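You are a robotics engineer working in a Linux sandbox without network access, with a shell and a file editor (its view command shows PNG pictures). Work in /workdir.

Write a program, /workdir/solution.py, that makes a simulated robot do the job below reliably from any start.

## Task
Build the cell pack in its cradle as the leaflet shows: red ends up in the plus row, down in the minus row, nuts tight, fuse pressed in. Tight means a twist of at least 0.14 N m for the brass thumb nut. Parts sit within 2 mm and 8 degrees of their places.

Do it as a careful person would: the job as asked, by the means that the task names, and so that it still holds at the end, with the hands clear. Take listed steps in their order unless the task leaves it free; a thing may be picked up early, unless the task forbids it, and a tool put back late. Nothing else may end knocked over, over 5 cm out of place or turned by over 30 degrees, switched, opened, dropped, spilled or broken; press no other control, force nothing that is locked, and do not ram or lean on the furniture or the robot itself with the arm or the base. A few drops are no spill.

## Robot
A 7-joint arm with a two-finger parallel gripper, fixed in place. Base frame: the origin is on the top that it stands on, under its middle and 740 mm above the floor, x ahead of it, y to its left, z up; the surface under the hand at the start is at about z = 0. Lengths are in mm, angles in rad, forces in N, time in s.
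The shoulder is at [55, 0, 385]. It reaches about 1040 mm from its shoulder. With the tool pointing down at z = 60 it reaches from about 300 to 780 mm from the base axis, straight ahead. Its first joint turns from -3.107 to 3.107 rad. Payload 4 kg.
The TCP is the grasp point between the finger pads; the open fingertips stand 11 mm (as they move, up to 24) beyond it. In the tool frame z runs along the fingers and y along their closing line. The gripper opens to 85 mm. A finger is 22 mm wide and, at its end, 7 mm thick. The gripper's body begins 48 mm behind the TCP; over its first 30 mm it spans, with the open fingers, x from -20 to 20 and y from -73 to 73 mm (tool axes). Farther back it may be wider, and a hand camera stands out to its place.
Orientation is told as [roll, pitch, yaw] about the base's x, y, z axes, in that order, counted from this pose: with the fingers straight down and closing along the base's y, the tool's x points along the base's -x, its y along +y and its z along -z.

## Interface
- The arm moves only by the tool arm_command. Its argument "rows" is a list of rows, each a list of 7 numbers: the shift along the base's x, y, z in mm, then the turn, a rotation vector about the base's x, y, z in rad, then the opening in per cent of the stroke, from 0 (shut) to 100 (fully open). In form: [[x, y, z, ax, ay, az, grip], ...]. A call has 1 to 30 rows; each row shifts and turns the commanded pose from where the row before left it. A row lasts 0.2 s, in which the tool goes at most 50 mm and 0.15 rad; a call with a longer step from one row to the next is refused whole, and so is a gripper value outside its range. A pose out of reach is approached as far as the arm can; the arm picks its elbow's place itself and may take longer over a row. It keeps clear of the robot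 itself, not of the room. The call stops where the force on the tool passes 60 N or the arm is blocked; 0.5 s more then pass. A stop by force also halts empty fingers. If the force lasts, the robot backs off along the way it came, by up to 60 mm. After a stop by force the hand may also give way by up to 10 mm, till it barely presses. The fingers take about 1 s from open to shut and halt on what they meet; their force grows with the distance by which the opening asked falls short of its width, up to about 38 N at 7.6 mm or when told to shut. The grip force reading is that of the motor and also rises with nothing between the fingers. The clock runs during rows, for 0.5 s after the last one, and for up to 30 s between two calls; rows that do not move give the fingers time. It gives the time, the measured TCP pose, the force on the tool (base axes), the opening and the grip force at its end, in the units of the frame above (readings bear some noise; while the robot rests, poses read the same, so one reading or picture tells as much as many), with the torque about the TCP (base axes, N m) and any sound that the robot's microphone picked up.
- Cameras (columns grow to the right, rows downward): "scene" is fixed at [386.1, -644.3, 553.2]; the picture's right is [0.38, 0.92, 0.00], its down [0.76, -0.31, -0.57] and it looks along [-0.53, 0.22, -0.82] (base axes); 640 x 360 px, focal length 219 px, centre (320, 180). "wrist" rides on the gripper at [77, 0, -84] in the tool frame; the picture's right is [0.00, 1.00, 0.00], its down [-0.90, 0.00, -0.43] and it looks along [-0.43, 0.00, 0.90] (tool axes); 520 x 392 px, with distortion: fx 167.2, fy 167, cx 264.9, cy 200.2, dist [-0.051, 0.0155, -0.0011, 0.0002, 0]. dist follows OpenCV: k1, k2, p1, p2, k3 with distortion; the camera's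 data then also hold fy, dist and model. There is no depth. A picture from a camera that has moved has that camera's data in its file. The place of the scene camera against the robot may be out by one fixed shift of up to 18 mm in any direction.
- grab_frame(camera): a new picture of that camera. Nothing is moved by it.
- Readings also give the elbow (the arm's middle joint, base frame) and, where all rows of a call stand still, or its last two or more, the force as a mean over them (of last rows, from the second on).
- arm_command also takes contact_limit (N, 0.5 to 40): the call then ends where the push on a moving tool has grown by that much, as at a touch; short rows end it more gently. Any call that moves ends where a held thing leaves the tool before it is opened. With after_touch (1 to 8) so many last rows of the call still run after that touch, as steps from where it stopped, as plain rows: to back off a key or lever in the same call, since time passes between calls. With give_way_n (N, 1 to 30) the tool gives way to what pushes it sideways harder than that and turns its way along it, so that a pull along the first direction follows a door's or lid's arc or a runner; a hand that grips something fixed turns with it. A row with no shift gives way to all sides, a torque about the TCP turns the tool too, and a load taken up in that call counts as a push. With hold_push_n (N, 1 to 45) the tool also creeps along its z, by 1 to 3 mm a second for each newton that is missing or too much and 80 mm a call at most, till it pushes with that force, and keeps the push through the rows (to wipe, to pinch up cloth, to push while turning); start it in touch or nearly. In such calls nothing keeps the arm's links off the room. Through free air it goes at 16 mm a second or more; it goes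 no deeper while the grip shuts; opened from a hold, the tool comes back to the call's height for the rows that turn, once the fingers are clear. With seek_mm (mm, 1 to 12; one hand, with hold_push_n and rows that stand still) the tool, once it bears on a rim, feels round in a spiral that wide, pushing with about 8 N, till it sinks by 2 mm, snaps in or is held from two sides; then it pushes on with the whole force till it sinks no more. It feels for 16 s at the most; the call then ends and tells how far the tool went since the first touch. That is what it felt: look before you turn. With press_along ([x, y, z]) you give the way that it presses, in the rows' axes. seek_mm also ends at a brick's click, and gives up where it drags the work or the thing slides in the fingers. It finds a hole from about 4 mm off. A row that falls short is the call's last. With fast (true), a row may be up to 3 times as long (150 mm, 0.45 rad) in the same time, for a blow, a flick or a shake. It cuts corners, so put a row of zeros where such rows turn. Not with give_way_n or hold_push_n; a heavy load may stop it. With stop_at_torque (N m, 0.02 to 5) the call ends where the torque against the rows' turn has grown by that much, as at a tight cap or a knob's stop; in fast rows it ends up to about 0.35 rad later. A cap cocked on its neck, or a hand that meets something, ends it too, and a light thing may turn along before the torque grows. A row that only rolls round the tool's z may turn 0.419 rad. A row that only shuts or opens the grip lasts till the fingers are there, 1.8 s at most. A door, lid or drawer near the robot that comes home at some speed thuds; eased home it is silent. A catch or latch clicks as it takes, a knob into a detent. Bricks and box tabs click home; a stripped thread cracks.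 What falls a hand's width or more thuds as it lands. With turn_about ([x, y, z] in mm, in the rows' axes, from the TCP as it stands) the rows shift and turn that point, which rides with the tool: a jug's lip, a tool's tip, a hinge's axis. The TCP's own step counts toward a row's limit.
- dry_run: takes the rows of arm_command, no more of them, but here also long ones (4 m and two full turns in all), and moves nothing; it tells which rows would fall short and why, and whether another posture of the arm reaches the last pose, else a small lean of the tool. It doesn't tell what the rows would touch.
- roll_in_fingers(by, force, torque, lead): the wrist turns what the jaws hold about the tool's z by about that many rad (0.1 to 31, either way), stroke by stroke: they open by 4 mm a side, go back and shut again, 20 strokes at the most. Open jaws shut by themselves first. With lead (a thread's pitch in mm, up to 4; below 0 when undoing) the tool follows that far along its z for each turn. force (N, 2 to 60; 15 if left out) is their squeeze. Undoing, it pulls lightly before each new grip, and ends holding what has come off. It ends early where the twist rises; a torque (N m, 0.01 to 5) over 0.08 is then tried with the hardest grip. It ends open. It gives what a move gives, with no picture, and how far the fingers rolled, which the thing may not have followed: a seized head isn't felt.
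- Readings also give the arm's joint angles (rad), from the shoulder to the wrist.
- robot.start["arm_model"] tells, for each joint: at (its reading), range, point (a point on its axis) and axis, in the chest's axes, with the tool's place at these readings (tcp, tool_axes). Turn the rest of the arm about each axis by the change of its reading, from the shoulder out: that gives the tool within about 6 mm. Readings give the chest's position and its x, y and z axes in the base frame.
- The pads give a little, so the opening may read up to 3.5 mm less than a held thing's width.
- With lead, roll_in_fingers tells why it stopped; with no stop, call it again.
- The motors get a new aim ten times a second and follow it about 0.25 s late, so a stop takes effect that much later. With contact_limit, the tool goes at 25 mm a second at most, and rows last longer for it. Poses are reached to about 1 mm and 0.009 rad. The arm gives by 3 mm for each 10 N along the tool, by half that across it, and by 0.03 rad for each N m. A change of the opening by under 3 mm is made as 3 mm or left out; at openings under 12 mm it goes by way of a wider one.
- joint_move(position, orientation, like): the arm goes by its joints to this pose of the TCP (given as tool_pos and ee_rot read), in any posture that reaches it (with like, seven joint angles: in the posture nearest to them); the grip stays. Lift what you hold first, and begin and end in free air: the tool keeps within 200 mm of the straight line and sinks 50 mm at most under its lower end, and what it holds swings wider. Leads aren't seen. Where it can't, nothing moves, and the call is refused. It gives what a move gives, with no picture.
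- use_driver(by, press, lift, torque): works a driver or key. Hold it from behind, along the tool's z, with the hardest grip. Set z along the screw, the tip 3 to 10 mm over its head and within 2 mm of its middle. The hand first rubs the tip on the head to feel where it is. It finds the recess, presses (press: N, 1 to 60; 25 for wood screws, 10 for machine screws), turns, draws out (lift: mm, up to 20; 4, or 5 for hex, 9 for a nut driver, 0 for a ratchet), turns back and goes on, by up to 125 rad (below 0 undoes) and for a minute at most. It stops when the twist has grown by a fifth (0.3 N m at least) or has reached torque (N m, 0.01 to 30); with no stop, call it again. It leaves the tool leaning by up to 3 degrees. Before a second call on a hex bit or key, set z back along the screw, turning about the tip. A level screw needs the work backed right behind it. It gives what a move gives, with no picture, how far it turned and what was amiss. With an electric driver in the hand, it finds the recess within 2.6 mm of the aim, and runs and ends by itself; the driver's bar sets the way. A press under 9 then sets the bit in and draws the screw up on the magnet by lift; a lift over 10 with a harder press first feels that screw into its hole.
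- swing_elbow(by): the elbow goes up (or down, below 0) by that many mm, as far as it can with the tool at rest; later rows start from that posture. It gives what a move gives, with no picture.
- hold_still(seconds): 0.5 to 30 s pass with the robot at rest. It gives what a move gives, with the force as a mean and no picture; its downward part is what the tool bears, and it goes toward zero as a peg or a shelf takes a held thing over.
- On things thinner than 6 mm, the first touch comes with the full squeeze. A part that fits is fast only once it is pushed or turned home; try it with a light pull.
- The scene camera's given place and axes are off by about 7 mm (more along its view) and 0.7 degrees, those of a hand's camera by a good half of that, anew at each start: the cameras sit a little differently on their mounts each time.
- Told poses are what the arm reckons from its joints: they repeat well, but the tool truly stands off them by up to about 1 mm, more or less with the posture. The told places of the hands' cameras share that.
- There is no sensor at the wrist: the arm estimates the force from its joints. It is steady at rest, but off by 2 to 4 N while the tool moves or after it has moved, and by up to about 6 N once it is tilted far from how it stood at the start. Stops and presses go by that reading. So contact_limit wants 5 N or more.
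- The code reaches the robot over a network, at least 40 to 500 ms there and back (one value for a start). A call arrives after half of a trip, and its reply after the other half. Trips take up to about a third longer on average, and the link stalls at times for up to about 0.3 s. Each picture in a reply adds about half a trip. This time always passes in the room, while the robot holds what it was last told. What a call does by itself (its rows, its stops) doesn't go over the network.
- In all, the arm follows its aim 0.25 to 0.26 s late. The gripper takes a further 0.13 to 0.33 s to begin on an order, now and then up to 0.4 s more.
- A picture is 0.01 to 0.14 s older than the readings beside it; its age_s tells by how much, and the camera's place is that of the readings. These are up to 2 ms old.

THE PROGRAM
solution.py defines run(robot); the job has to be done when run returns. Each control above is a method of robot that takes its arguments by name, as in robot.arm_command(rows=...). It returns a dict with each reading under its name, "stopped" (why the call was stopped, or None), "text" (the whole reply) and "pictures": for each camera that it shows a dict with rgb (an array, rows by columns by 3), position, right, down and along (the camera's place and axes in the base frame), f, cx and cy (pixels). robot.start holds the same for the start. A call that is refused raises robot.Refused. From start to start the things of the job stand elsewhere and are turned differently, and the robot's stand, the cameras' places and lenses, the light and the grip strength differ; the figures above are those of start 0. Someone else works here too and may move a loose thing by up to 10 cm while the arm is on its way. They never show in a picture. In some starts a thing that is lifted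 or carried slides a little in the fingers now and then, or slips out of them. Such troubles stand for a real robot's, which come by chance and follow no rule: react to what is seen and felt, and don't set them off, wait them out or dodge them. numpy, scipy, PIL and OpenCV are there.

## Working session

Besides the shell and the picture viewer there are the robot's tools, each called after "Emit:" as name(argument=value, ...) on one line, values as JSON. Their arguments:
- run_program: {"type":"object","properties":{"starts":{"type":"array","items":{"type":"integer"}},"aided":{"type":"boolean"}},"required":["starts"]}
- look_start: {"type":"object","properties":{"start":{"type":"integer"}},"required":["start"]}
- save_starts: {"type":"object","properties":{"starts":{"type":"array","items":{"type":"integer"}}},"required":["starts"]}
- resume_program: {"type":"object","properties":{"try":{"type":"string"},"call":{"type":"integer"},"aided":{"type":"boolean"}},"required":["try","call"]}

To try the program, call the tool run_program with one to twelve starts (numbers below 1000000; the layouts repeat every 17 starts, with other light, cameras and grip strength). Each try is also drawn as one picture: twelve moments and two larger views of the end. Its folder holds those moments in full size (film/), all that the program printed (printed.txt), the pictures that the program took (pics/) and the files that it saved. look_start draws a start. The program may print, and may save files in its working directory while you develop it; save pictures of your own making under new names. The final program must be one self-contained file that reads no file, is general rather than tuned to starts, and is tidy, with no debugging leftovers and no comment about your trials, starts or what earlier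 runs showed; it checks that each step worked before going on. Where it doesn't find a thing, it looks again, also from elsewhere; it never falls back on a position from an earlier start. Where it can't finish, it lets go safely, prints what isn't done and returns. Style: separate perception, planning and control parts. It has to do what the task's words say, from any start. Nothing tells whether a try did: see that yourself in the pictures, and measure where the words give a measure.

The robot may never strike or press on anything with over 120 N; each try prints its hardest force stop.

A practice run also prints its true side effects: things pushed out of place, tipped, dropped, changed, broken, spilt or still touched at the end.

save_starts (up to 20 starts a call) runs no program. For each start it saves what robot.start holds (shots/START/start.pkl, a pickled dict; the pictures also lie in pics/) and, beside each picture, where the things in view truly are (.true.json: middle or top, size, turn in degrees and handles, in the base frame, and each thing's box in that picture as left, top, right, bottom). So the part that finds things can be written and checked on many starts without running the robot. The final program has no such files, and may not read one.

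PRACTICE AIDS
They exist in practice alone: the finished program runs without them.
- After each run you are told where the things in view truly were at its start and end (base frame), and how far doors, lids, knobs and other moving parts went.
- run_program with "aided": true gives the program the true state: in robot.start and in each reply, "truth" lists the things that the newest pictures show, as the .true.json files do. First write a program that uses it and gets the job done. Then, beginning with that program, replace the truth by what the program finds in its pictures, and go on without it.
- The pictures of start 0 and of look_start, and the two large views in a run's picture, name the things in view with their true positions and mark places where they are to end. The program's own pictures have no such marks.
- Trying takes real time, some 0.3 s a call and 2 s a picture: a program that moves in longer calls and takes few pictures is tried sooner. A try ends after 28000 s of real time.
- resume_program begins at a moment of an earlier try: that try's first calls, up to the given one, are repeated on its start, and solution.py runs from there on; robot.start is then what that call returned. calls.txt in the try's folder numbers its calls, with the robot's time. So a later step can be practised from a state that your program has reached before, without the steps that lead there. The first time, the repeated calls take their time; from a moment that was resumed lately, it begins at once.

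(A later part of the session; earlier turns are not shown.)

```bash
cd /workdir && cat src/a_geometry.py src/b_models.py
```

```text
"""Build the cell pack in its cradle in the order of the leaflet.

The file has five parts: geometry, the models of the things, perception,
planning and control. The job at its end ties them together.
Lengths are in mm, angles in rad and forces in N; poses are 4 x 4 matrices.
"""
import itertools
import math
from collections import Counter
from dataclasses import dataclass, field
from functools import cached_property, lru_cache

import cv2
import numpy as np
from scipy.spatial.transform import Rotation

# =============================================================================
# Geometry
# =============================================================================

X, Y, Z = np.eye(3)
PI = math.pi


def turn(axis, angle=1.0):
    """The pose that turns about an axis through the origin."""
    T = np.eye(4)
    T[:3, :3] = Rotation.from_rotvec(np.asarray(axis, float) * angle).as_matrix()
    return T


def shift(*xyz):
    T = np.eye(4)
    T[:3, 3] = np.ravel(xyz)
    return T


def inv(T):
    return np.linalg.inv(T)


def carry(T, points):
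    return np.asarray(points, float) @ T[:3, :3].T + T[:3, 3]


def norm(v):
    return np.linalg.norm(v, axis=-1)


def unit(v):
    return v / np.maximum(norm(v), 1e-9)[..., None]


def dot(a, b):
    return (a * b).sum(-1)


def ramp(value, low, high):
    return np.clip((value - low) / (high - low), 0, 1)


def wrap(angle):
    return (angle + PI) % (2 * PI) - PI


def heading(v):
    return math.atan2(v[1], v[0])


def rotation_between(A, B):
    """The rotation vector, in base axes, that turns pose A into pose B."""
    return Rotation.from_matrix(B[:3, :3] @ A[:3, :3].T).as_rotvec()


def angle_between(a, b):
    return math.acos(np.clip(a @ b, -1, 1))


def is_upright(pose, within=0.3):
    """Does the pose's z point up or down?"""
    return abs(pose[2, 2]) > math.cos(within)


def moved(T, offset, rotation=(0, 0, 0), about=None):
    """Pose T turned about a point and then shifted, both in base axes."""
    about = T[:3, 3] if about is None else about
    return shift(about + offset) @ turn(rotation) @ shift(-about) @ T


def swing(a, b):
    """The shortest rotation vector that takes direction a to direction b."""
    return unit(np.cross(a, b)) * angle_between(a, b)


def frame_at(point, up, across):
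    """A pose whose y points across and whose z is as near to `up` as can be."""
    frame = shift(point)
    frame[:3, 2] = unit(up - dot(up, across) * across)
    frame[:3, 1] = across
    frame[:3, 0] = np.cross(across, frame[:3, 2])
    return frame


def ring(count):
    angles = (np.arange(count) + 0.5) * 2 * PI / count
    return np.stack([np.cos(angles), np.sin(angles), 0 * angles], 1)


@dataclass
class Solid:
    """A box, or a cylinder along z, centred on its pose."""
    pose: np.ndarray
    half: np.ndarray
    round: bool = False
    colour: str = None

    def at(self, T):
        return Solid(T @ self.pose, self.half, self.round, self.colour)

    @cached_property
    def top(self):
        return self.pose[2, 3] + np.abs(self.pose[2, :3]) @ self.half

    def local(self, points):
        return (points - self.pose[:3, 3]) @ self.pose[:3, :3]

    def distance(self, points):
        """Signed distance of points from the surface."""
        p = np.abs(self.local(points))
        if self.round:
            over = np.stack([np.hypot(p[..., 0], p[..., 1]), p[..., 2]], -1) - self.half[1:]
        else:
            over = p - self.half
        return norm(np.maximum(over, 0)) + np.minimum(over.max(-1), 0)

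    def hides(self, eye, points, skin=0.4):
        """Which of the points lie behind or in the solid, seen from the eye."""
        half = np.maximum(self.half - skin, 0.05)
        start = self.local(eye)
        ray = self.local(points) - start
        ray[np.abs(ray) < 1e-9] = 1e-9
        a, b = (-half - start) / ray, (half - start) / ray
        enter, leave = np.minimum(a, b).max(1), np.maximum(a, b).min(1)
        if self.round:
            square = dot(ray[:, :2], ray[:, :2])
            middle = -(ray[:, :2] @ start[:2]) / square
            chord = middle ** 2 - (start[:2] @ start[:2] - half[0] ** 2) / square
            reach = np.sqrt(np.maximum(chord, 0))
            enter, leave = np.maximum(enter, middle - reach), np.minimum(leave, middle + reach)
        return np.maximum(enter, 0) < np.minimum(leave, 1)

    def surface(self, spacing):
        """Points on the surface, corners included, and their normals."""
        steps = [np.linspace(-h, h, max(2, math.ceil(2 * h / spacing) + 1)) for h in self.half]
        points, normals = [], []
        if self.round:
            around = ring(max(12, math.ceil(2 * PI * self.half[0] / spacing)))
            for z in steps[2]:
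                points.append(around * self.half[0] + z * Z)
                normals.append(around)
            for side, share in itertools.product((-1, 1), (0.5, 0.85)):
                points.append(around * self.half[0] * share + side * self.half[2] * Z)
                normals.append(np.tile(side * Z, (len(around), 1)))
        else:
            for axis, side in itertools.product(range(3), (-1, 1)):
                spans = [[side * self.half[axis]] if k == axis else steps[k] for k in range(3)]
                points.append(np.array(list(itertools.product(*spans))))
                normals.append(np.tile(side * np.eye(3)[axis], (len(points[-1]), 1)))
        return carry(self.pose, np.vstack(points)), np.vstack(normals) @ self.pose[:3, :3].T


def box(length, width, z0, z1, at=(0, 0), yaw=0.0, colour=None):
    return Solid(shift(*at, (z0 + z1) / 2) @ turn(Z, yaw),
                 np.array([length, width, z1 - z0]) / 2, False, colour)


def cylinder(radius, z0, z1, at=(0, 0), colour=None):
    return Solid(shift(*at, (z0 + z1) / 2), np.array([radius, radius, (z1 - z0) / 2]), True, colour)


def clearances(points, solids, enough):
    """How near the points come to each of the solids that may be nearer than a distance."""
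    low, high = points.min(0), points.max(0)
    middle, radius = (low + high) / 2, norm(high - low) / 2
    for solid in solids:
        if solid.top > low[2] - enough and solid.distance(middle) < radius + enough:
            yield solid.distance(points).min()


def clearance(points, solids, enough=8.0):
    """How near the points come to the solids, up to a distance that is enough."""
    return min([enough, *clearances(points, solids, enough)])


# =============================================================================
# Models of the things
# =============================================================================
# The bench frame lies on the table under the middle of the cradle: x runs along
# the rows of cells and y points from the plus row to the minus row and the
# leaflet. A part's frame lies in the middle of its underside as it is built in.

BOARD_TOP, CRADLE_TOP, ROD_TOP, POCKET_FLOOR = 10.0, 28.0, 96.0, 16.0
POCKETS_X, ROW_Y, RODS_X = (-34.5, -11.5, 11.5, 34.5), 15.0, (-58.0, 58.0)
FUSE_WIDTH, FUSE_THICKNESS, FUSE_HEIGHT, BLADE = 19.0, 5.2, 18.5, 6.5
NUT_PITCH = 0.8
SEARCH_X, SEARCH_Y, CABLES_X = (-400, 520), (-380, 235), -355

# How an edge shows: the outline against what lies behind, the same for the
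# edges of a top face only, or a painted border.
OUTLINE, TOP_OUTLINE, PAINTED = range(3)

# Mixes of red, green and blue that are higher inside a thing than around it.
# "any" takes a step of any colour.
CONTRASTS = {
    "red": (0.6, -1.0, 0.4), "teal": (-1.0, 0.5, 0.5), "green": (-0.5, 1.0, -0.5),
    "blue": (-0.5, -0.5, 1.0), "yellow": (0.5, 0.5, -1.0), "copper": (1.0, 0.0, -1.0),
    "white": (0.33, 0.33, 0.33), "any": (0.0, 0.0, 0.0),
}


class Shape:
    """The solids of a thing, and the edges by which it is found in a picture."""

    def __init__(self, *solids):
        self.solids = list(solids)
        self.holes = []
        self.mantles = []
        self.marks = []
        self.points, self.face, self.out, self.contrast = (np.zeros((0, 3)) for _ in range(4))
        self.mode = np.zeros(0, int)
        samples = [solid.surface(4.0) for solid in solids]
        self.skin = np.vstack([points for points, _ in samples])
        self.middle = (self.skin.min(0) + self.skin.max(0)) / 2
        self.radius = norm(self.skin - self.middle).max()

    def add(self, points, face, out, contrast, mode):
        """Edge points between a face with normal `face` and one with normal `out`."""
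        points = np.asarray(points, float)
        self.points = np.vstack([self.points, points])
        self.face = np.vstack([self.face, np.broadcast_to(face, points.shape)])
        self.out = np.vstack([self.out, np.broadcast_to(out, points.shape)])
        self.contrast = np.vstack([self.contrast, np.tile(CONTRASTS[contrast], (len(points), 1))])
        self.mode = np.append(self.mode, [mode] * len(points))

    def circle(self, centre, radius, contrast, mode, hole=False, face=Z):
        around = ring(int(np.clip(radius * 3, 12, 28)))
        self.add(around * radius + centre, face, -around if hole else around, contrast, mode)

    def line(self, start, end, face, out, contrast, mode):
        count = int(np.clip(norm(np.subtract(end, start)) / 1.5, 1, 24))
        self.add(np.linspace(start, end, count + 2)[1:-1], face, out, contrast, mode)

    def rectangle(self, centre, length, width, contrast, mode, face=Z, corner=0.8):
        half = np.array([length, width, 0]) / 2
        for (along, across), side in itertools.product(((X, Y), (Y, X)), (-1, 1)):
            middle, span = centre + side * across * half, along * (half - corner)
            self.line(middle - span, middle + span, face, side * across, contrast, mode)

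    def cross(self, centre, length, width, contrast):
        for (along, across), end, side in itertools.product(((X, Y), (Y, X)), (-1, 1), (-1, 1)):
            base = centre + side * across * width / 2
            self.line(base + end * along * (width / 2 + 0.3), base + end * along * length / 2,
                      Z, side * across, contrast, PAINTED)
            self.add([centre + end * along * length / 2 + side * across * 0.5], Z, end * along, contrast, PAINTED)

    def outline(self, solid, contrast, ends=(-1, 1), corner=0.8):
        """The silhouette of one of the solids."""
        centre, half = solid.pose[:3, 3], solid.half
        for end in ends:
            if solid.round:
                self.circle(centre + end * half * Z, half[0], contrast, OUTLINE, face=end * Z)
            else:
                self.rectangle(centre + end * half * Z, *(2 * half[:2]), contrast, OUTLINE, end * Z, corner)
        if solid.round:
            self.mantles.append((solid, contrast))
        elif half[2] > 2:
            for i, j in itertools.product((-1, 1), (-1, 1)):
                self.line(centre + half * (i, j, -0.9), centre + half * (i, j, 0.9), i * X, j * Y, contrast, OUTLINE)

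    def hole(self, centre, radius, contrast):
        self.holes.append((np.asarray(centre, float), radius))
        self.circle(centre, radius, contrast, TOP_OUTLINE, hole=True)

    @cached_property
    def colours(self):
        """For each colour, points of the surface that have it and their normals."""
        patches = [(colour, np.array(points), np.tile(Z, (len(points), 1))) for colour, points in self.marks]
        for solid in self.solids:
            if solid.colour:
                points, normals = solid.surface(2.5 if self.radius < 40 else 4.0)
                keep = np.ones(len(points), bool)
                for centre, radius in self.holes:
                    keep &= norm(points - centre) > radius + 0.7
                patches.append((solid.colour, points[keep], normals[keep]))
        return patches

    def edges_seen_from(self, eye):
        """Points, tangents, outward directions and contrasts of the edges that show."""
        sight = unit(eye - self.points)
        face, side = dot(sight, self.face), dot(sight, self.out)
        shows = np.choose(self.mode, [face * side < 0, (face > 0.1) & (side < 0.03), face > 0.2])
        outward = self.out + self.face * (self.mode == OUTLINE)[:, None]
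        edges = [[a[shows] for a in (self.points, np.cross(self.face, self.out), outward, self.contrast)]]
        for solid, contrast in self.mantles:
            offset = (eye - solid.pose[:3, 3]) * (1, 1, 0)
            radius, height = solid.half[1:]
            if norm(offset) < 1.5 * radius:
                continue
            heights = np.linspace(-height, height, int(height / 1.5) + 3)[1:-1, None]
            for side in (-1, 1):
                out = carry(turn(Z, side * math.acos(radius / norm(offset))), unit(offset))
                points = solid.pose[:3, 3] + radius * out + heights * Z
                edges.append([points] + [np.tile(v, (len(points), 1)) for v in (Z, out, CONTRASTS[contrast])])
        return [np.vstack(column) for column in zip(*edges)]


def cell_shape():
    body, cap = cylinder(9, 0, 56, colour="teal"), cylinder(9, 56, 64, colour="red")
    shape = Shape(body, cap, cylinder(4, 64, 65))
    shape.outline(body, "teal", ends=(-1,))
    shape.outline(cap, "red", ends=(1,))
    shape.add(ring(28) * 9 + 56 * Z, ring(28), Z, "teal", PAINTED)
    shape.circle(64.5 * Z, 4, "red", PAINTED, hole=True)
    shape.circle(0 * Z, 7.2, "teal", PAINTED, hole=True, face=-Z)
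    shape.holes += [(64 * Z, 5), (0 * Z, 8.2)]
    return shape


def sleeve_shape():
    shape = Shape(cylinder(6.5, 0, 44, colour="beige"))
    shape.outline(shape.solids[0], "any")
    shape.hole(44 * Z, 2.75, "white")
    shape.circle(44 * Z, 2.75, "white", PAINTED, hole=True)
    shape.circle(0 * Z, 2.75, "white", PAINTED, hole=True, face=-Z)
    shape.marks.append(("bore", ring(4) + 44 * Z))
    return shape


def grid_shape():
    shape = Shape(box(134, 56, 0, 8, colour="white"), *[cylinder(6.5, 8, 12, (x, 0)) for x in RODS_X])
    shape.rectangle(8 * Z, 134, 56, "white", TOP_OUTLINE, corner=4)
    for x, y in itertools.product(POCKETS_X, (-ROW_Y, ROW_Y)):
        shape.hole((x, y, 8), 9.4, "white")
    for x in RODS_X:
        shape.hole((x, 0, 12), 2.75, "white")
    return shape


def bar_shape(colour):
    strip, post = box(106, 12, 0, 3, colour="copper"), cylinder(5.8, 3, 15, colour=colour)
    shape = Shape(strip, post)
    shape.outline(strip, "copper", corner=2.5)
    shape.outline(post, colour)
    for x in (-49, 49):
        shape.hole((x, 0, 3), 2, "copper")
    shape.holes.append((15 * Z, 3.5))
    return shape


def board_shape():
    plate = box(134, 54, 0, 3, colour="green")
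    shape = Shape(plate, box(23, 8.4, 3, 11), *[box(10, 8, 3, 5, (x, 0)) for x in (-30, 30)])
    shape.outline(plate, "green", corner=4)
    for side, colour in ((-1, "red"), (1, "blue")):
        shape.circle((0, side * ROW_Y, 3), 10.2, colour, PAINTED)
        shape.hole((side * 58, 0, 3), 2.9, "green")
        shape.holes.append((np.array([0, side * ROW_Y, 3]), 11))
        shape.marks.append((colour, [(x, side * 18, 3) for x in (-27, -24, 24, 27)]))
        for x in (-25.55, 25.55):
            shape.rectangle(np.array([x, side * 18, 3]), 9.3, 7.3, colour, PAINTED)
    return shape


def nut_shape():
    shape = Shape(cylinder(10, 0, 10, colour="brass"))
    shape.marks.append(("bore", ring(4) * 0.7 + 10 * Z))
    shape.circle(10 * Z, 9.6, "yellow", TOP_OUTLINE)
    shape.outline(cylinder(9.7, 0, 10), "yellow", ends=(-1,))
    shape.hole(10 * Z, 2.25, "yellow")
    shape.circle(10 * Z, 2.25, "yellow", PAINTED, hole=True)
    return shape


def fuse_shape():
    body = box(FUSE_WIDTH, FUSE_THICKNESS, BLADE, FUSE_HEIGHT, colour="yellow")
    blades = [box(5, 0.8, 0, BLADE, (x, 0)) for x in (-4.6, 4.6)]
    shape = Shape(body, *blades)
    shape.outline(body, "yellow")
    return shape


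def cradle_shape():
    shape = Shape(box(136, 58, BOARD_TOP, CRADLE_TOP), *[cylinder(2.5, CRADLE_TOP, ROD_TOP, (x, 0)) for x in RODS_X])
    for x in (-57, 57):
        shape.cross(np.array([x, -19.5, CRADLE_TOP]), 15.3, 4.5, "red")
        shape.rectangle(np.array([x, 18.5, CRADLE_TOP]), 15.3, 4.5, "blue", PAINTED)
    return shape


SHAPES = {
    "cell": cell_shape(), "sleeve": sleeve_shape(), "grid": grid_shape(),
    "plus bar": bar_shape("red"), "minus bar": bar_shape("blue"),
    "board": board_shape(), "nut": nut_shape(), "fuse": fuse_shape(),
}
CRADLE = cradle_shape()
ROUND_KINDS = ("cell", "sleeve", "nut")
UPRIGHT, ON_SIDE, UPSIDE_DOWN = np.eye(4), turn(X, PI / 2), turn(X, PI)


def laid(kind, tilt):
    """The pose of a tilted part that touches the ground with its middle over the origin."""
    shape = SHAPES[kind]
    return shift(*-carry(tilt, shape.middle)[:2], -carry(tilt, shape.skin)[:, 2].min()) @ tilt


WORK_BOARD = box(700, 300, -5, BOARD_TOP, (0, 50))
LEAFLET = box(420, 6, 0, 303).at(shift(0, 223, 0) @ turn(X, -0.505))
FIXTURES = [
    box(3000, 3000, -50, 0), WORK_BOARD, LEAFLET, *CRADLE.solids,
    box(82, 76, 10, 24), box(154, 42, 10, 24),                                # clamps of the cradle
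    *[box(78, 78, 10, 26, (x, -25)) for x in (-165, 165)],                    # cell racks
    *[cylinder(2.2, 10, 22, (x, -35)) for x in (-245, 245)],                  # pegs for the sleeves
    box(26, 14, 10, 20, (265, 60)),                                           # fuse stand
    box(60, 8, 10, 17, (-190, 75), 0.087), box(60, 8, 10, 17, (-190, 130), -0.07),
    *[box(6, 40, 10, 17, (x, 0)).at(shift(*at, 0) @ turn(Z, yaw))             # rails under grid and board
      for at, yaw in (((-5, 120), 0.052), ((175, 130), -0.087)) for x in (-50, 50)],
    box(160, 220, 0, 55, (460, 175)),                                         # cloth
    box(100, 3000, 0, 1500, (610, 0)),                                        # wall
]
ROBOT_BASE = [box(222, 334, 72, 100, (16.5, 42.5)), cylinder(50, 100, 400, (60, 0)), cylinder(30, 100, 1000, (-50, 160))]

CAMERA_IN_TOOL = shift(77, 0, -84) @ turn(Y, -0.4445)


def fingertip(gap):
    """How far the fingertips stand beyond the TCP; they swing on links."""
    return math.sqrt(57.5 ** 2 - (gap / 2 - 5.7) ** 2) - 33.0


def link(a, b, width, thickness):
    """A bar of the finger mechanism between two points (y, z) of the tool frame."""
    a, b = np.array([0, *a]), np.array([0, *b])
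    pose = shift((a + b) / 2) @ turn(X, math.atan2(a[1] - b[1], b[2] - a[2]))
    return Solid(pose, np.array([width, thickness, norm(b - a) + thickness / 2]) / 2)


@lru_cache(maxsize=None)
def hand_solids(gap):
    """The hand in the tool frame at an opening in whole mm: the two pads come first."""
    face, tip = gap / 2, fingertip(gap)
    pad = box(22, 7, tip - 38, tip, (0, face + 3.5))
    knuckle, crank = (face + 25.5, tip - 51), (55 + 7 * gap / 85, -63 - 24 * gap / 85)
    links = [link((face + 7, tip - 40), knuckle, 27, 13), link(knuckle, crank, 16, 12),
             link((face + 7.5, tip - 45), (13, -77), 39, 12)]
    other = turn(Z, PI)
    return [pad, pad.at(other), *links, *[solid.at(other) for solid in links],
            box(76, 86, -140, -63), cylinder(47, -330, -140), box(50, 30, -150, -105, (55, 0)),
            box(48, 48, -32, -0.5).at(CAMERA_IN_TOOL)]


@dataclass(eq=False)
class Part:
    kind: str
    pose: np.ndarray
    score: float = 0.0

    @property
    def shape(self):
        return SHAPES[self.kind]

    @property
    def middle(self):
        return carry(self.pose, self.shape.middle)

    @property
    def skin(self):
        return carry(self.pose, self.shape.skin)

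    def solids(self):
        return [solid.at(self.pose) for solid in self.shape.solids]


@dataclass
class Bench:
    """What is known of the work place."""
    pose: np.ndarray
    loose: list = field(default_factory=list)
    built: dict = field(default_factory=dict)

    def fixtures(self):
        return [solid.at(self.pose) for solid in FIXTURES] + ROBOT_BASE

    def parts(self):
        return [*self.loose, *self.built.values()]

    def solids(self, without=None):
        return self.fixtures() + [solid for part in self.parts() if part is not without for solid in part.solids()]

    def floor(self, points):
        """The height of the work board or the table under points."""
        return BOARD_TOP * (WORK_BOARD.distance(carry(inv(self.pose), points) * (1, 1, 0)) < 0)

    def roof(self, points):
        """The height of whatever is broad enough to lie on at the points: racks, cradle and pack too."""
        heights = self.floor(points)
        for solid in self.solids():
            if is_upright(solid.pose) and BOARD_TOP < solid.top < ROD_TOP and solid.half[0] > 8:
                over = solid.distance(points * (1, 1, 0) + solid.pose[2, 3] * Z) < 5
                heights = np.maximum(heights, solid.top * over)
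        return heights


@dataclass(eq=False)
class Place:
    """Where a part is to go."""
    name: str
    kind: str
    pose: np.ndarray        # in the bench frame
    entry: float = 0.0      # how far above its seat the part meets what it goes into
    spins: int = 2          # in how many ways the fingers may stand round a round part there
    lean: float = 1.7       # how far the hand may lean there

    def targets(self, bench):
        """The poses that are all the same for the part."""
        middle = SHAPES[self.kind].middle
        alike = {"sleeve": [UPSIDE_DOWN], "nut": [UPSIDE_DOWN], "cell": [], "board": []}.get(self.kind, [turn(Z, PI)])
        return [bench.pose @ self.pose @ shift(middle) @ T @ shift(-middle) for T in (UPRIGHT, *alike)]


# The steps of the leaflet.
STEPS = [
    [Place(f"plus cell {n}", "cell", shift(x, -ROW_Y, POCKET_FLOOR), 12) for n, x in enumerate(POCKETS_X, 1)],
    [Place(f"minus cell {n}", "cell", shift(x, ROW_Y, POCKET_FLOOR + 65) @ UPSIDE_DOWN, 12)
     for n, x in enumerate(POCKETS_X, 1)],
    [Place(f"sleeve {n}", "sleeve", shift(x, 0, CRADLE_TOP), 68, lean=0.5) for n, x in enumerate(RODS_X, 1)],
    [Place("grid", "grid", shift(0, 0, 72), 24)],
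    [Place("plus bar", "plus bar", shift(0, -ROW_Y, 81), 4, lean=0.5)],
    [Place("minus bar", "minus bar", shift(0, ROW_Y, 81), 4, lean=0.5)],
    [Place("board", "board", shift(0, 0, 84), 12)],
    [Place(f"nut {n}", "nut", shift(x, 0, 87), 9, spins=8, lean=0.05) for n, x in enumerate(RODS_X, 1)],
    [Place("fuse", "fuse", shift(0, 0, 95 - BLADE), BLADE + 1.5)],
]
PLACES = [place for step in STEPS for place in step]
```

```bash
cd /workdir && cat src/c_perception.py src/d_finding.py
```

```text
# =============================================================================
# Perception
# =============================================================================

HUES = {"red": (358, 13), "copper": (25, 10), "brass": (38, 8), "yellow": (52, 9),
        "green": (145, 20), "teal": (184, 17), "blue": (222, 16)}
BOARD_RGB = np.array([113.0, 118.0, 127.0])
PROFILE_STEP = 0.5


class Camera:
    """What is learnt about the hand camera: the error of its mount and its colour cast."""

    def __init__(self):
        self.mount_error = np.eye(4)
        self.gains = np.ones(3)


class View:
    """A picture of the hand camera."""

    def __init__(self, picture, camera, tool, gap):
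        self.camera, self.raw, self.tool, self.gap = camera, picture["rgb"], tool, gap
        axes = np.array([picture[name] for name in ("right", "down", "along")], float).T
        self.told = shift(picture["position"]) @ turn(Rotation.from_matrix(axes).as_rotvec())
        self.focal = np.array([picture["f"], picture.get("fy", picture["f"])])
        self.centre = np.array([picture["cx"], picture["cy"]])
        self.distortion = picture.get("dist", np.zeros(5))
        self.hand = [solid.at(tool) for solid in hand_solids(round(gap))[:-2]]
        self.cache = {}

    @property
    def pose(self):
        return self.told @ self.camera.mount_error

    @property
    def eye(self):
        return self.pose[:3, 3]

    def project(self, points):
        pose = self.pose
        local = (points - pose[:3, 3]) @ pose[:3, :3]
        depth = np.maximum(local[..., 2], 0.3 * norm(local))
        x, y = local[..., 0] / depth, local[..., 1] / depth
        k1, k2, p1, p2, k3 = self.distortion
        r2 = x * x + y * y
        gain = 1 + r2 * (k1 + r2 * (k2 + r2 * k3))
        bent = [x * gain + 2 * p1 * x * y + p2 * (r2 + 2 * x * x), y * gain + p1 * (r2 + 2 * y * y) + 2 * p2 * x * y]
        return np.stack(bent, -1) * self.focal + self.centre

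    def within(self, pixels):
        height, width = self.raw.shape[:2]
        return ((pixels > 4) & (pixels < (width - 4, height - 4))).all(-1)

    def sees(self, points, solids=()):
        """Which points are in the picture and hidden neither by the hand nor by the solids."""
        seen = self.within(self.project(points))
        if not seen.any():
            return seen
        eye, middle = self.eye, points.mean(0)
        spread, sight = norm(points - middle).max(), middle - eye
        for solid in self.hand + list(solids):
            offset = solid.pose[:3, 3] - eye
            aside = norm(offset - sight * np.clip(offset @ sight / (sight @ sight), 0, 1))
            if aside < spread + norm(solid.half):
                seen &= ~solid.hides(eye, points)
        return seen

    def free_of_hand(self):
        """1 for the pixels in which the hand doesn't show, else 0."""
        mask = np.ones(self.raw.shape[:2], np.float32)
        for solid in self.hand:
            pixels = self.project(solid.surface(10.0)[0]).astype(np.int32)
            cv2.fillConvexPoly(mask, cv2.convexHull(pixels), 0)
        return mask

    def image(self, colour=None):
        """The picture without its cast, or how well each pixel fits a colour (0 to 1)."""
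        key = (colour, *self.camera.gains)
        if key not in self.cache:
            self.cache[key] = (self.raw * self.camera.gains if colour is None else self.match(colour)).astype(np.float32)
        return self.cache[key]

    def match(self, colour):
        hue, saturation, value = cv2.split(cv2.cvtColor(self.image(), cv2.COLOR_RGB2HSV))
        if colour == "white":
            return ramp(value, 60, 190) * ramp(saturation, 0.4, 0.25)
        if colour == "bore":
            around = cv2.morphologyEx(value, cv2.MORPH_CLOSE, np.ones((15, 15)))
            return ramp(value / (around + 1), 0.8, 0.4)
        if colour == "beige":
            warmth = self.image() @ np.float32(CONTRASTS["yellow"]) / (value + 1)
            return ramp(warmth, 0.03, 0.07) * ramp(saturation, 0.3, 0.2) * ramp(value, 25, 45)
        middle, width = HUES[colour]
        off = np.abs((hue - middle + 180) % 360 - 180)
        return ramp(off, 1.3 * width, 0.7 * width) * ramp(saturation, 0.2, 0.4) * ramp(value * saturation, 6, 16)

    def sample(self, pixels, colour=None):
        """Values of image(colour) at a table of pixels."""
        return cv2.remap(self.image(colour), pixels.astype(np.float32), None, cv2.INTER_LINEAR,
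                         borderMode=cv2.BORDER_REPLICATE)


def balance_colours(camera, views, bench=None):
    """Take the cast out, by the work board's grey or, before that is found, by the whole picture."""
    colours = []
    for view in views:
        if bench is None:
            colours.append(view.raw[:220:4, ::4].reshape(-1, 3) * BOARD_RGB / BOARD_RGB.mean())
        else:
            spots = carry(bench.pose, [(x, y, BOARD_TOP) for x in range(-330, 331, 20) for y in range(-90, 191, 20)])
            pixels = view.project(spots[view.sees(spots, bench.fixtures())]).astype(int)
            colours.append(view.raw[pixels[:, 1], pixels[:, 0]])
    colours = np.vstack(colours) + 1.0
    level = colours.mean(1, keepdims=True)
    camera.gains = BOARD_RGB / (np.median(colours / level, 0) * np.median(level))


# ---- fitting the edges of a shape to pictures -------------------------------

@dataclass
class Matches:
    """Model edge points, and how far from each the picture's edge lies."""
    points: np.ndarray
    slopes: np.ndarray      # pixels across the edge for each mm that the point moves
    misses: np.ndarray
    strengths: np.ndarray

    def weights(self, scale):
        found = self.strengths > 2.5
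        typical = np.median(self.strengths[found]) if found.any() else 1.0
        return found * ramp(self.strengths / typical, 0.15, 0.7) / (1 + (self.misses / scale) ** 2) ** 2

    def rows(self, about):
        """How the misses shrink with a shift and with a turn about a point."""
        return np.hstack([self.slopes, np.cross(self.points - about, self.slopes)])

    def hits(self):
        return (np.abs(self.misses) < 0.9) & (self.strengths > 4)


def visible_edges(view, shape, pose, solids):
    edges = shape.edges_seen_from(carry(inv(pose), view.eye))
    own = [solid.at(pose) for solid in shape.solids]
    seen = view.sees(carry(pose, edges[0]), [*solids, *own]) if len(edges[0]) else []
    return [column[seen] for column in edges]


def match_edges(view, edges, pose, reach):
    """Search up to `reach` pixels across each model edge for the step in colour."""
    points, contrast = carry(pose, edges[0]), edges[3]
    pixels = view.project(points)
    motion = np.stack([view.project(points + 0.1 * axis) - pixels for axis in (X, Y, Z)], -1) / 0.1
    along, outward = (dot(motion, (v @ pose[:3, :3].T)[:, None]) for v in edges[1:3])
    across = unit(along[:, ::-1] * (1, -1))
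    across *= np.sign(dot(across, outward))[:, None]
    steps = np.arange(-round(reach / PROFILE_STEP) - 4, round(reach / PROFILE_STEP) + 5) * PROFILE_STEP
    profile = view.sample(pixels[:, None] + steps[:, None] * across[:, None])
    fall = (profile[:, :-4] + 1.5 * profile[:, 1:-3] - 1.5 * profile[:, 3:-1] - profile[:, 4:]) / 3.5
    steps = steps[2:-2]
    fall = np.where(contrast.any(1)[:, None], dot(fall, contrast[:, None]), norm(fall) / math.sqrt(3))
    inner = fall[:, 1:-1]
    peaks = (inner >= fall[:, :-2]) & (inner > fall[:, 2:])
    best = (inner * peaks * np.exp(-0.5 * (steps[1:-1] / reach) ** 2)).argmax(1)
    index = np.arange(len(points))
    a, b, c = (fall[index, best + k] for k in range(3))
    misses = steps[best + 1] + PROFILE_STEP * np.clip(0.5 * (a - c) / np.minimum(a - 2 * b + c, -1e-6), -1, 1)
    return Matches(points, dot(motion.transpose(0, 2, 1), across[:, None]), misses, b * peaks[index, best])


def fit_pose(views, shape, pose, spread, solids=(), axes=np.eye(3), reaches=(4, 3, 2, 1.5, 1.5), about=None):
    """Move a shape till its edges lie on those in the views.

    `spread` tells how far the pose may be off, along and about the given axes.
    Returns the pose and the share of the visible edge points that were found.
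    """
    about = shape.middle if about is None else about
    frame = np.kron(np.eye(2), axes) * np.asarray(spread, float)
    total, hits = np.zeros(6), []
    for count, reach in enumerate(reaches):
        if count % 2 == 0:
            edges = [(view, visible_edges(view, shape, pose, solids)) for view in views]
        pivot = carry(pose, about)
        lhs, rhs, hits = np.eye(6), -total, []
        for view, seen in edges:
            if len(seen[0]):
                matches = match_edges(view, seen, pose, reach)
                rows = matches.rows(pivot) @ frame
                weights = matches.weights(reach / 1.5 if reach > 1.5 else 0.7) / 0.6 ** 2
                lhs = lhs + rows.T @ (rows * weights[:, None])
                rhs = rhs + rows.T @ (matches.misses * weights)
                hits.extend(matches.hits())
        step = np.linalg.solve(lhs, rhs)
        total += step
        pose = moved(pose, *np.split(frame @ step, 2), about=pivot)
    return pose, sum(hits) / max(len(hits), 15)


def colour_share(views, shape, pose, solids=()):
    """How well the pictures show each of the shape's colours where it should be (0 to 1)."""
    shares, weights = [], []
    hiding = [*solids, *[solid.at(pose) for solid in shape.solids]]
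    for colour, points, normals in shape.colours:
        points, normals, values = carry(pose, points), normals @ pose[:3, :3].T, []
        for view in views:
            facing = points[dot(unit(view.eye - points), normals) > 0.35]
            facing = facing[view.sees(facing, hiding)] if len(facing) else facing
            if len(facing):
                values.extend(view.sample(view.project(facing)[None], colour)[0])
        if values:
            shares.append(max(np.mean(values), 0.02))
            weights.append(min(len(values), 12))
    return math.exp(np.average(np.log(shares), weights=weights)) if shares else 0.0


# ---- the cradle and the camera's mount --------------------------------------

def plane_grid(frame, xs, ys, z, step):
    """A table of points on a level plane of a frame."""
    x, y = np.meshgrid(np.arange(*xs, step), np.arange(*ys, step))
    return carry(frame, np.stack([x, y, np.full(x.shape, float(z))], -1))


def best_peaks(score, count, radius):
    """The highest places (row, column) of a table, at least `radius` cells apart."""
    score, places = score.copy(), []
    for _ in range(count):
        row, column = np.unravel_index(score.argmax(), score.shape)
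        places.append((row, column))
        cv2.circle(score, (int(column), int(row)), int(radius), -9.0, -1)
    return places


def cradle_guesses(view, count=3, step=3.0):
    """Bench poses at which two red and two blue marks show on a dark block, the best first."""
    points = plane_grid(shift(view.eye * (1, 1, 0)), (-480, 480), (-480, 480), CRADLE_TOP, step)
    pixels = view.project(points)
    seen = view.within(pixels).astype(np.float32)
    rgb = view.sample(pixels)
    level = rgb.mean(-1)
    red, blue = (np.tanh(3 * cv2.GaussianBlur(ramp(rgb @ np.float32(CONTRASTS[c]), 8, 35) * seen, (0, 0), 1.1))
                 for c in ("red", "blue"))
    dark = cv2.blur(ramp(level, 110, 55) * ramp(np.ptp(rgb, axis=-1), 30, 15) * seen, (3, 3))
    plain = ramp(np.ptp(rgb, axis=-1), 40, 20)
    pattern = [(red, (-57, -19.5)), (red, (57, -19.5)), (blue, (-57, 18.5)), (blue, (57, 18.5))]
    pattern += [(dark, (x, 0)) for x in (-35, -12, 12, 35)] + [(plain, (x, 52)) for x in (-40, 40)]
    yaws = np.arange(0, 2 * PI, 0.04)
    scores = []
    for yaw in yaws:
        layers = [np.roll(layer, -np.round(carry(turn(Z, yaw), (*spot, 0))[1::-1] / step).astype(int), (0, 1))
                  for layer, spot in pattern]
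        scores.append(np.prod([0.2 + layer for layer in layers[:4]], 0) * (0.1 + np.mean(layers[4:8], 0)) * (1 + np.mean(layers[8:], 0)))
    scores = np.array(scores, np.float32)
    scores += (np.roll(scores, 1, 0) + np.roll(scores, -1, 0)) / 2
    score = scores.max(0) / 2
    return [shift(points[place] * (1, 1, 0)) @ turn(Z, yaws[scores[(slice(None), *place)].argmax()])
            for place in best_peaks(score, count, 10) if score[place] > 0.15]


def locate_cradle(view):
    """The bench pose that one picture shows and the share of the marks' edges found, or None."""
    fits = [fit_pose([view], CRADLE, guess, (5, 5, 6, 0, 0, 0.04), reaches=(5, 4, 3, 2, 1.5, 1.5)) for guess in cradle_guesses(view)]
    pose, share = max(fits, key=lambda fit: fit[1], default=(None, 0))
    return (moved(pose, -pose[2, 3] * Z), share) if share > 0.5 else None


def centre_mount(camera, first, second):
    """Take most of the mount's error out by two views from opposite sides. Returns the bench pose or None."""
    fits = [locate_cradle(view) for view in (first, second)]
    if None in fits:
        return None
    miss = (fits[1][0] - fits[0][0])[:3, 3] / 2
    camera.mount_error = camera.mount_error @ shift(miss @ first.pose[:3, :3])
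    return moved(fits[0][0], miss)


def calibrate(camera, views, bench):
    """Fit the camera's mount and the bench pose to the cradle's marks. Returns the share of edges found."""
    spread = np.array([5, 5, 5, 0.008, 0.008, 0.008, 30, 30, 0.2])
    total, hits = np.zeros(9), []
    for reach in (8, 8, 6, 4, 3, 2, 1.5, 1.5):
        lhs, rhs, hits = np.eye(9), -total, []
        for view in views:
            edges = visible_edges(view, CRADLE, bench.pose, bench.solids())
            if not len(edges[0]):
                continue
            matches = match_edges(view, edges, bench.pose, reach)
            of_mount = -matches.rows(view.eye) @ np.kron(np.eye(2), view.pose[:3, :3])
            rows = np.hstack([of_mount, matches.rows(bench.pose[:3, 3])[:, [0, 1, 5]]]) * spread
            weights = matches.weights(reach / 2)
            lhs = lhs + rows.T @ (rows * weights[:, None])
            rhs = rhs + rows.T @ (matches.misses * weights)
            hits.extend(matches.hits())
        step = np.linalg.solve(lhs, rhs)
        total += step
        step = step * spread
        camera.mount_error = camera.mount_error @ shift(step[:3]) @ turn(step[3:6])
        bench.pose = moved(bench.pose, (*step[6:8], 0), step[8] * Z)
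    return np.mean(hits) if hits else 0.0


# ---- finding the loose parts ------------------------------------------------

class Scan:
    """The colours in the space above the bench, as far as several views agree on them."""
    STEP, MARGIN = 2.0, 50

    def __init__(self, views, bench, ground_height):
        self.views = [(view, view.free_of_hand()) for view in views]
        self.ground = plane_grid(bench.pose, SEARCH_X, SEARCH_Y, 0, self.STEP)
        self.ground[..., 2] = ground_height(self.ground)
        self.sights, self.layers = {}, {}

    def sight(self, height):
        """For each view: where a layer lies in it, and how much the view counts there."""
        if height not in self.sights:
            points = self.ground + height * Z
            self.sights[height] = []
            for view, free in self.views:
                pixels = view.project(points).astype(np.float32)
                weight = cv2.remap(free, pixels, None, cv2.INTER_NEAREST) / norm(points - view.eye)
                weight *= ~ROBOT_BASE[0].hides(view.eye, points.reshape(-1, 3)).reshape(weight.shape)
                self.sights[height].append((view, pixels, weight.astype(np.float32)))
        return self.sights[height]

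    def layer(self, colour, height):
        if (colour, height) not in self.layers:
            total = sum(view.sample(pixels, colour) * weight for view, pixels, weight in self.sight(height))
            mean = total / (sum(weight for _, _, weight in self.sight(height)) + 1e-3)
            self.layers[colour, height] = np.pad(mean, self.MARGIN)
        return self.layers[colour, height]

    def mean(self, colour, points):
        """The mean of a colour over a pattern of points, for every place of the pattern."""
        rows, columns = self.ground.shape[:2]
        total = np.zeros((rows, columns), np.float32)
        for x, y, height in points:
            i, j = (self.MARGIN + round(v / self.STEP) for v in (y, x))
            total += self.layer(colour, 6 * int(height / 6) + 2)[i:i + rows, j:j + columns]
        return total / len(points)


class Rest:
    """One way in which a kind of part lies on a level floor, and its pattern of colours."""

    def __init__(self, kind, tilt=UPRIGHT, yaw_span=0.0, propped=0.0):
        self.kind, shape = kind, SHAPES[kind]
        self.pose = shift(propped * Z) @ laid(kind, tilt)
        self.yaws = np.arange(0, yaw_span or 1e-3, min(0.4, 5 / shape.radius))
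        self.pattern = [(solid.colour, *self.probes(shape, solid)) for solid in shape.solids if solid.colour]
        if kind == "cell" and tilt[2, 2] < -0.5:
            del self.pattern[1]     # a rack may hide the red end
        if tilt[2, 2] > 0.5:
            for colour, points in shape.marks:
                self.pattern.append((colour, carry(self.pose, points), carry(self.pose, ring(6) * 6 + points[0])))

    def probes(self, shape, solid):
        """Points within a solid, where its colour should show, and beside it, where it should not."""
        pick = np.random.default_rng(0).permutation
        inside = Solid(solid.pose, np.maximum(solid.half - 2.5, 0.1), solid.round).surface(4.0)[0]
        for centre, radius in shape.holes:
            inside = inside[norm((inside - centre)[:, :2 if radius > 9 else 3]) > radius]
        placed = solid.at(self.pose)
        points, normals = placed.surface(4.0)
        beside = pick((points + 6 * normals)[np.abs(normals[:, 2]) < 0.3])[:16]
        beside[:, 2] = placed.pose[2, 3]
        openings = [carry(self.pose, centre) for centre, radius in shape.holes if radius > 9]
        return pick(carry(self.pose, inside))[:28], np.array([*beside, *openings, *openings])

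    def score(self, scan, yaw):
        spin = turn(Z, yaw)
        scores = [scan.mean(colour, carry(spin, inside)) - scan.mean(colour, carry(spin, beside))
                  for colour, inside, beside in self.pattern]
        return np.prod(np.maximum(scores, 0), 0) ** (1 / len(scores))

    def guesses(self, scan, bench, count):
        scores = np.array([self.score(scan, yaw) for yaw in self.yaws])
        score, poses = scores.max(0), []
        for row, column in best_peaks(score, count, 6):
            if score[row, column] > max(0.1, 0.4 * score.max()):
                spin = turn(Z, heading(bench.pose[:3, 0]) + self.yaws[scores[:, row, column].argmax()])
                poses.append(shift(scan.ground[row, column]) @ spin @ self.pose)
        return poses


RESTS = [
    Rest("cell"), Rest("cell", UPSIDE_DOWN), Rest("cell", ON_SIDE, 2 * PI),
    Rest("sleeve"), Rest("sleeve", ON_SIDE, PI), Rest("nut"), Rest("nut", ON_SIDE, PI), Rest("fuse", ON_SIDE, PI),
    Rest("grid", yaw_span=PI, propped=4), Rest("board", yaw_span=2 * PI, propped=4),
    *[Rest(bar, tilt, span, propped) for bar in ("plus bar", "minus bar")
      for tilt, span, propped in ((UPRIGHT, PI, 3), (ON_SIDE, 2 * PI, 0))],
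]


def nearest_views(views, point, count, solids=()):
    seeing = [view for view in views if view.sees(point[None], solids)[0]]
    return sorted(seeing, key=lambda view: norm(view.eye - point))[:count]


def blade_gap(views, pose):
    """How much darker the gap between a fuse's blades shows than the blades."""
    spots = carry(pose, [[(x, 0, z) for z in (1.5, 3, 4.5)] for x in (-4.6, 0, 4.6)])
    levels = np.mean([view.sample(view.project(spots)).mean((1, 2)) for view in views], 0)
    return min(levels[0], levels[2]) - levels[1]


def measure(views, part, bench, spread=None):
    """The part as it fits the views best, with a score (0 to 1) for its edges and colours."""
    shape, tilt = part.shape, min(0.15, part.shape.radius / 200)
    near = [solid for solid in bench.solids(without=part) if solid.distance(part.middle) < 250]
    pose, edges = fit_pose(views, shape, part.pose, spread or (4, 4, 4, tilt, tilt, 0.15), near,
                           reaches=(5, 4, 3, 2, 1.5, 1.5))
    if part.kind == "fuse" and views and not spread:
        other_way = pose @ shift((BLADE + FUSE_HEIGHT) * Z) @ turn(Y, PI)
        pose = max(pose, other_way, key=lambda way: blade_gap(views, way))
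    return Part(part.kind, pose, math.sqrt(edges * colour_share(views, shape, pose, near)))


def seat_shift(view, bench, point, held):
    """How far a point of the pack lies off its place, as the pack's top or the cradle shows in a view."""
    top = bench.built.get("board") or bench.built.get("grid")
    shape, pose = (top.shape, top.pose) if top else (CRADLE, bench.pose)
    hiding = [solid for part in (*bench.parts(), held) if part is not top for solid in part.solids()]
    seen, share = fit_pose([view], shape, pose, (1, 1, 0.3, 0.002, 0.002, 0.01), hiding, reaches=(3, 2, 1.5, 1.5))
    return (carry(seen @ inv(pose), point) - point) * (1, 1, 0) * (share > 0.45)


def measure_held(view, held, bench):
    """The part in the fingers, with its pose in the tool frame.

    One picture can't tell a shift across the fingers from a slide along them. The
    first is small, as the part was seen when it was gripped; the second goes down.
    """
    shape, pose = held.shape, view.tool @ held.pose
    grip_point = carry(inv(held.pose), (fingertip(view.gap) - 5) * Z)
    axes = frame_at(0 * Z, Z, view.tool[:3, 1])[:3, :3]

    def fit(start, spread, reaches):
        return fit_pose([view], shape, start, spread, bench.solids(), axes, reaches, grip_point)
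    best, share = fit(pose, (0.6, 0.6, 0.15, 0.003, 0.003, 0.01), (3, 2, 1.5, 1.5))
    sway = 0.08 if shape.radius > 20 else 0.003
    slid, slid_share = max((fit(shift(-drop * Z) @ pose, (0.05, 0.6, 2, 0.003, sway, 0.01), (5, 4, 3, 2, 1.5, 1.5))
                            for drop in (0, 4, 8, 12)), key=lambda result: result[1])
    drop = (carry(pose, grip_point) - carry(slid, grip_point))[2]
    if slid_share > share + 0.15 and drop > -1 or slid_share > share - 0.1 and drop > 1.8:
        best, share = slid, slid_share
    return Part(held.kind, inv(view.tool) @ best, share)


def levelled(part, bench):
    """The part level and on the floor, unless it leans on something or lies too far from that."""
    pose, skin, extents = part.pose, part.skin, np.ptp(part.shape.skin, axis=0) / 2
    props = [solid for solid in bench.solids(without=part) if solid.top > BOARD_TOP + 1]
    free = np.ptp(bench.floor(skin)) == 0 and clearance(skin, props) > 2.5
    for axis, extent in enumerate(extents):
        direction = pose[:3, axis]
        if abs(direction[2]) < min((3.0 if free else 1.3) / extent, 0.4):
            pose = moved(pose, 0 * Z, swing(direction, unit(direction * (1, 1, 0))), part.middle)
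    skin = carry(pose, part.shape.skin)
    heights = skin[:, 2] - bench.floor(skin)
    above = heights[heights > -4].min(initial=9)
    return Part(part.kind, shift(-above * Z) @ pose if above < (3 if free else 2) else pose, part.score)


def overlaps(part, other):
    """Do two parts claim the same space?"""
    if norm(part.middle - other.middle) > part.shape.radius + other.shape.radius:
        return False
    return any(np.mean(np.min([solid.distance(a.skin) for solid in b.solids()], 0) < 0.5) > 0.2
               for a, b in ((part, other), (other, part)))


def find_parts(views, bench, wanted):
    """The loose parts that the views show: of each kind as many as wanted, or fewer."""
    bare, candidates, found = Bench(bench.pose, [], bench.built), [], []
    for ground_height in (bare.floor, bare.roof):
        unsure = wanted - Counter(part.kind for part in found if part.score > 0.6)
        scan = Scan(views, bare, ground_height)
        for rest in [rest for rest in RESTS if rest.kind in unsure]:
            count = sum(place.kind == rest.kind for place in PLACES) + 5
            for guess in [Part(rest.kind, pose) for pose in rest.guesses(scan, bare, count)]:
                part = measure(nearest_views(views, guess.middle, 6), guess, bare)
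                if carry(inv(bench.pose), part.middle)[0] < CABLES_X:   # the leads' plugs look much like parts
                    part.score *= 0.7
                candidates.append(part)
        found = []
        for part in sorted(candidates, key=lambda part: -part.score):
            missing = wanted[part.kind] - sum(other.kind == part.kind for other in found)
            if missing and part.score > 0.4 and not any(overlaps(part, other) for other in found + bare.parts()):
                found.append(levelled(part, bare))
    note("candidates", parts=candidates)
    return found
```

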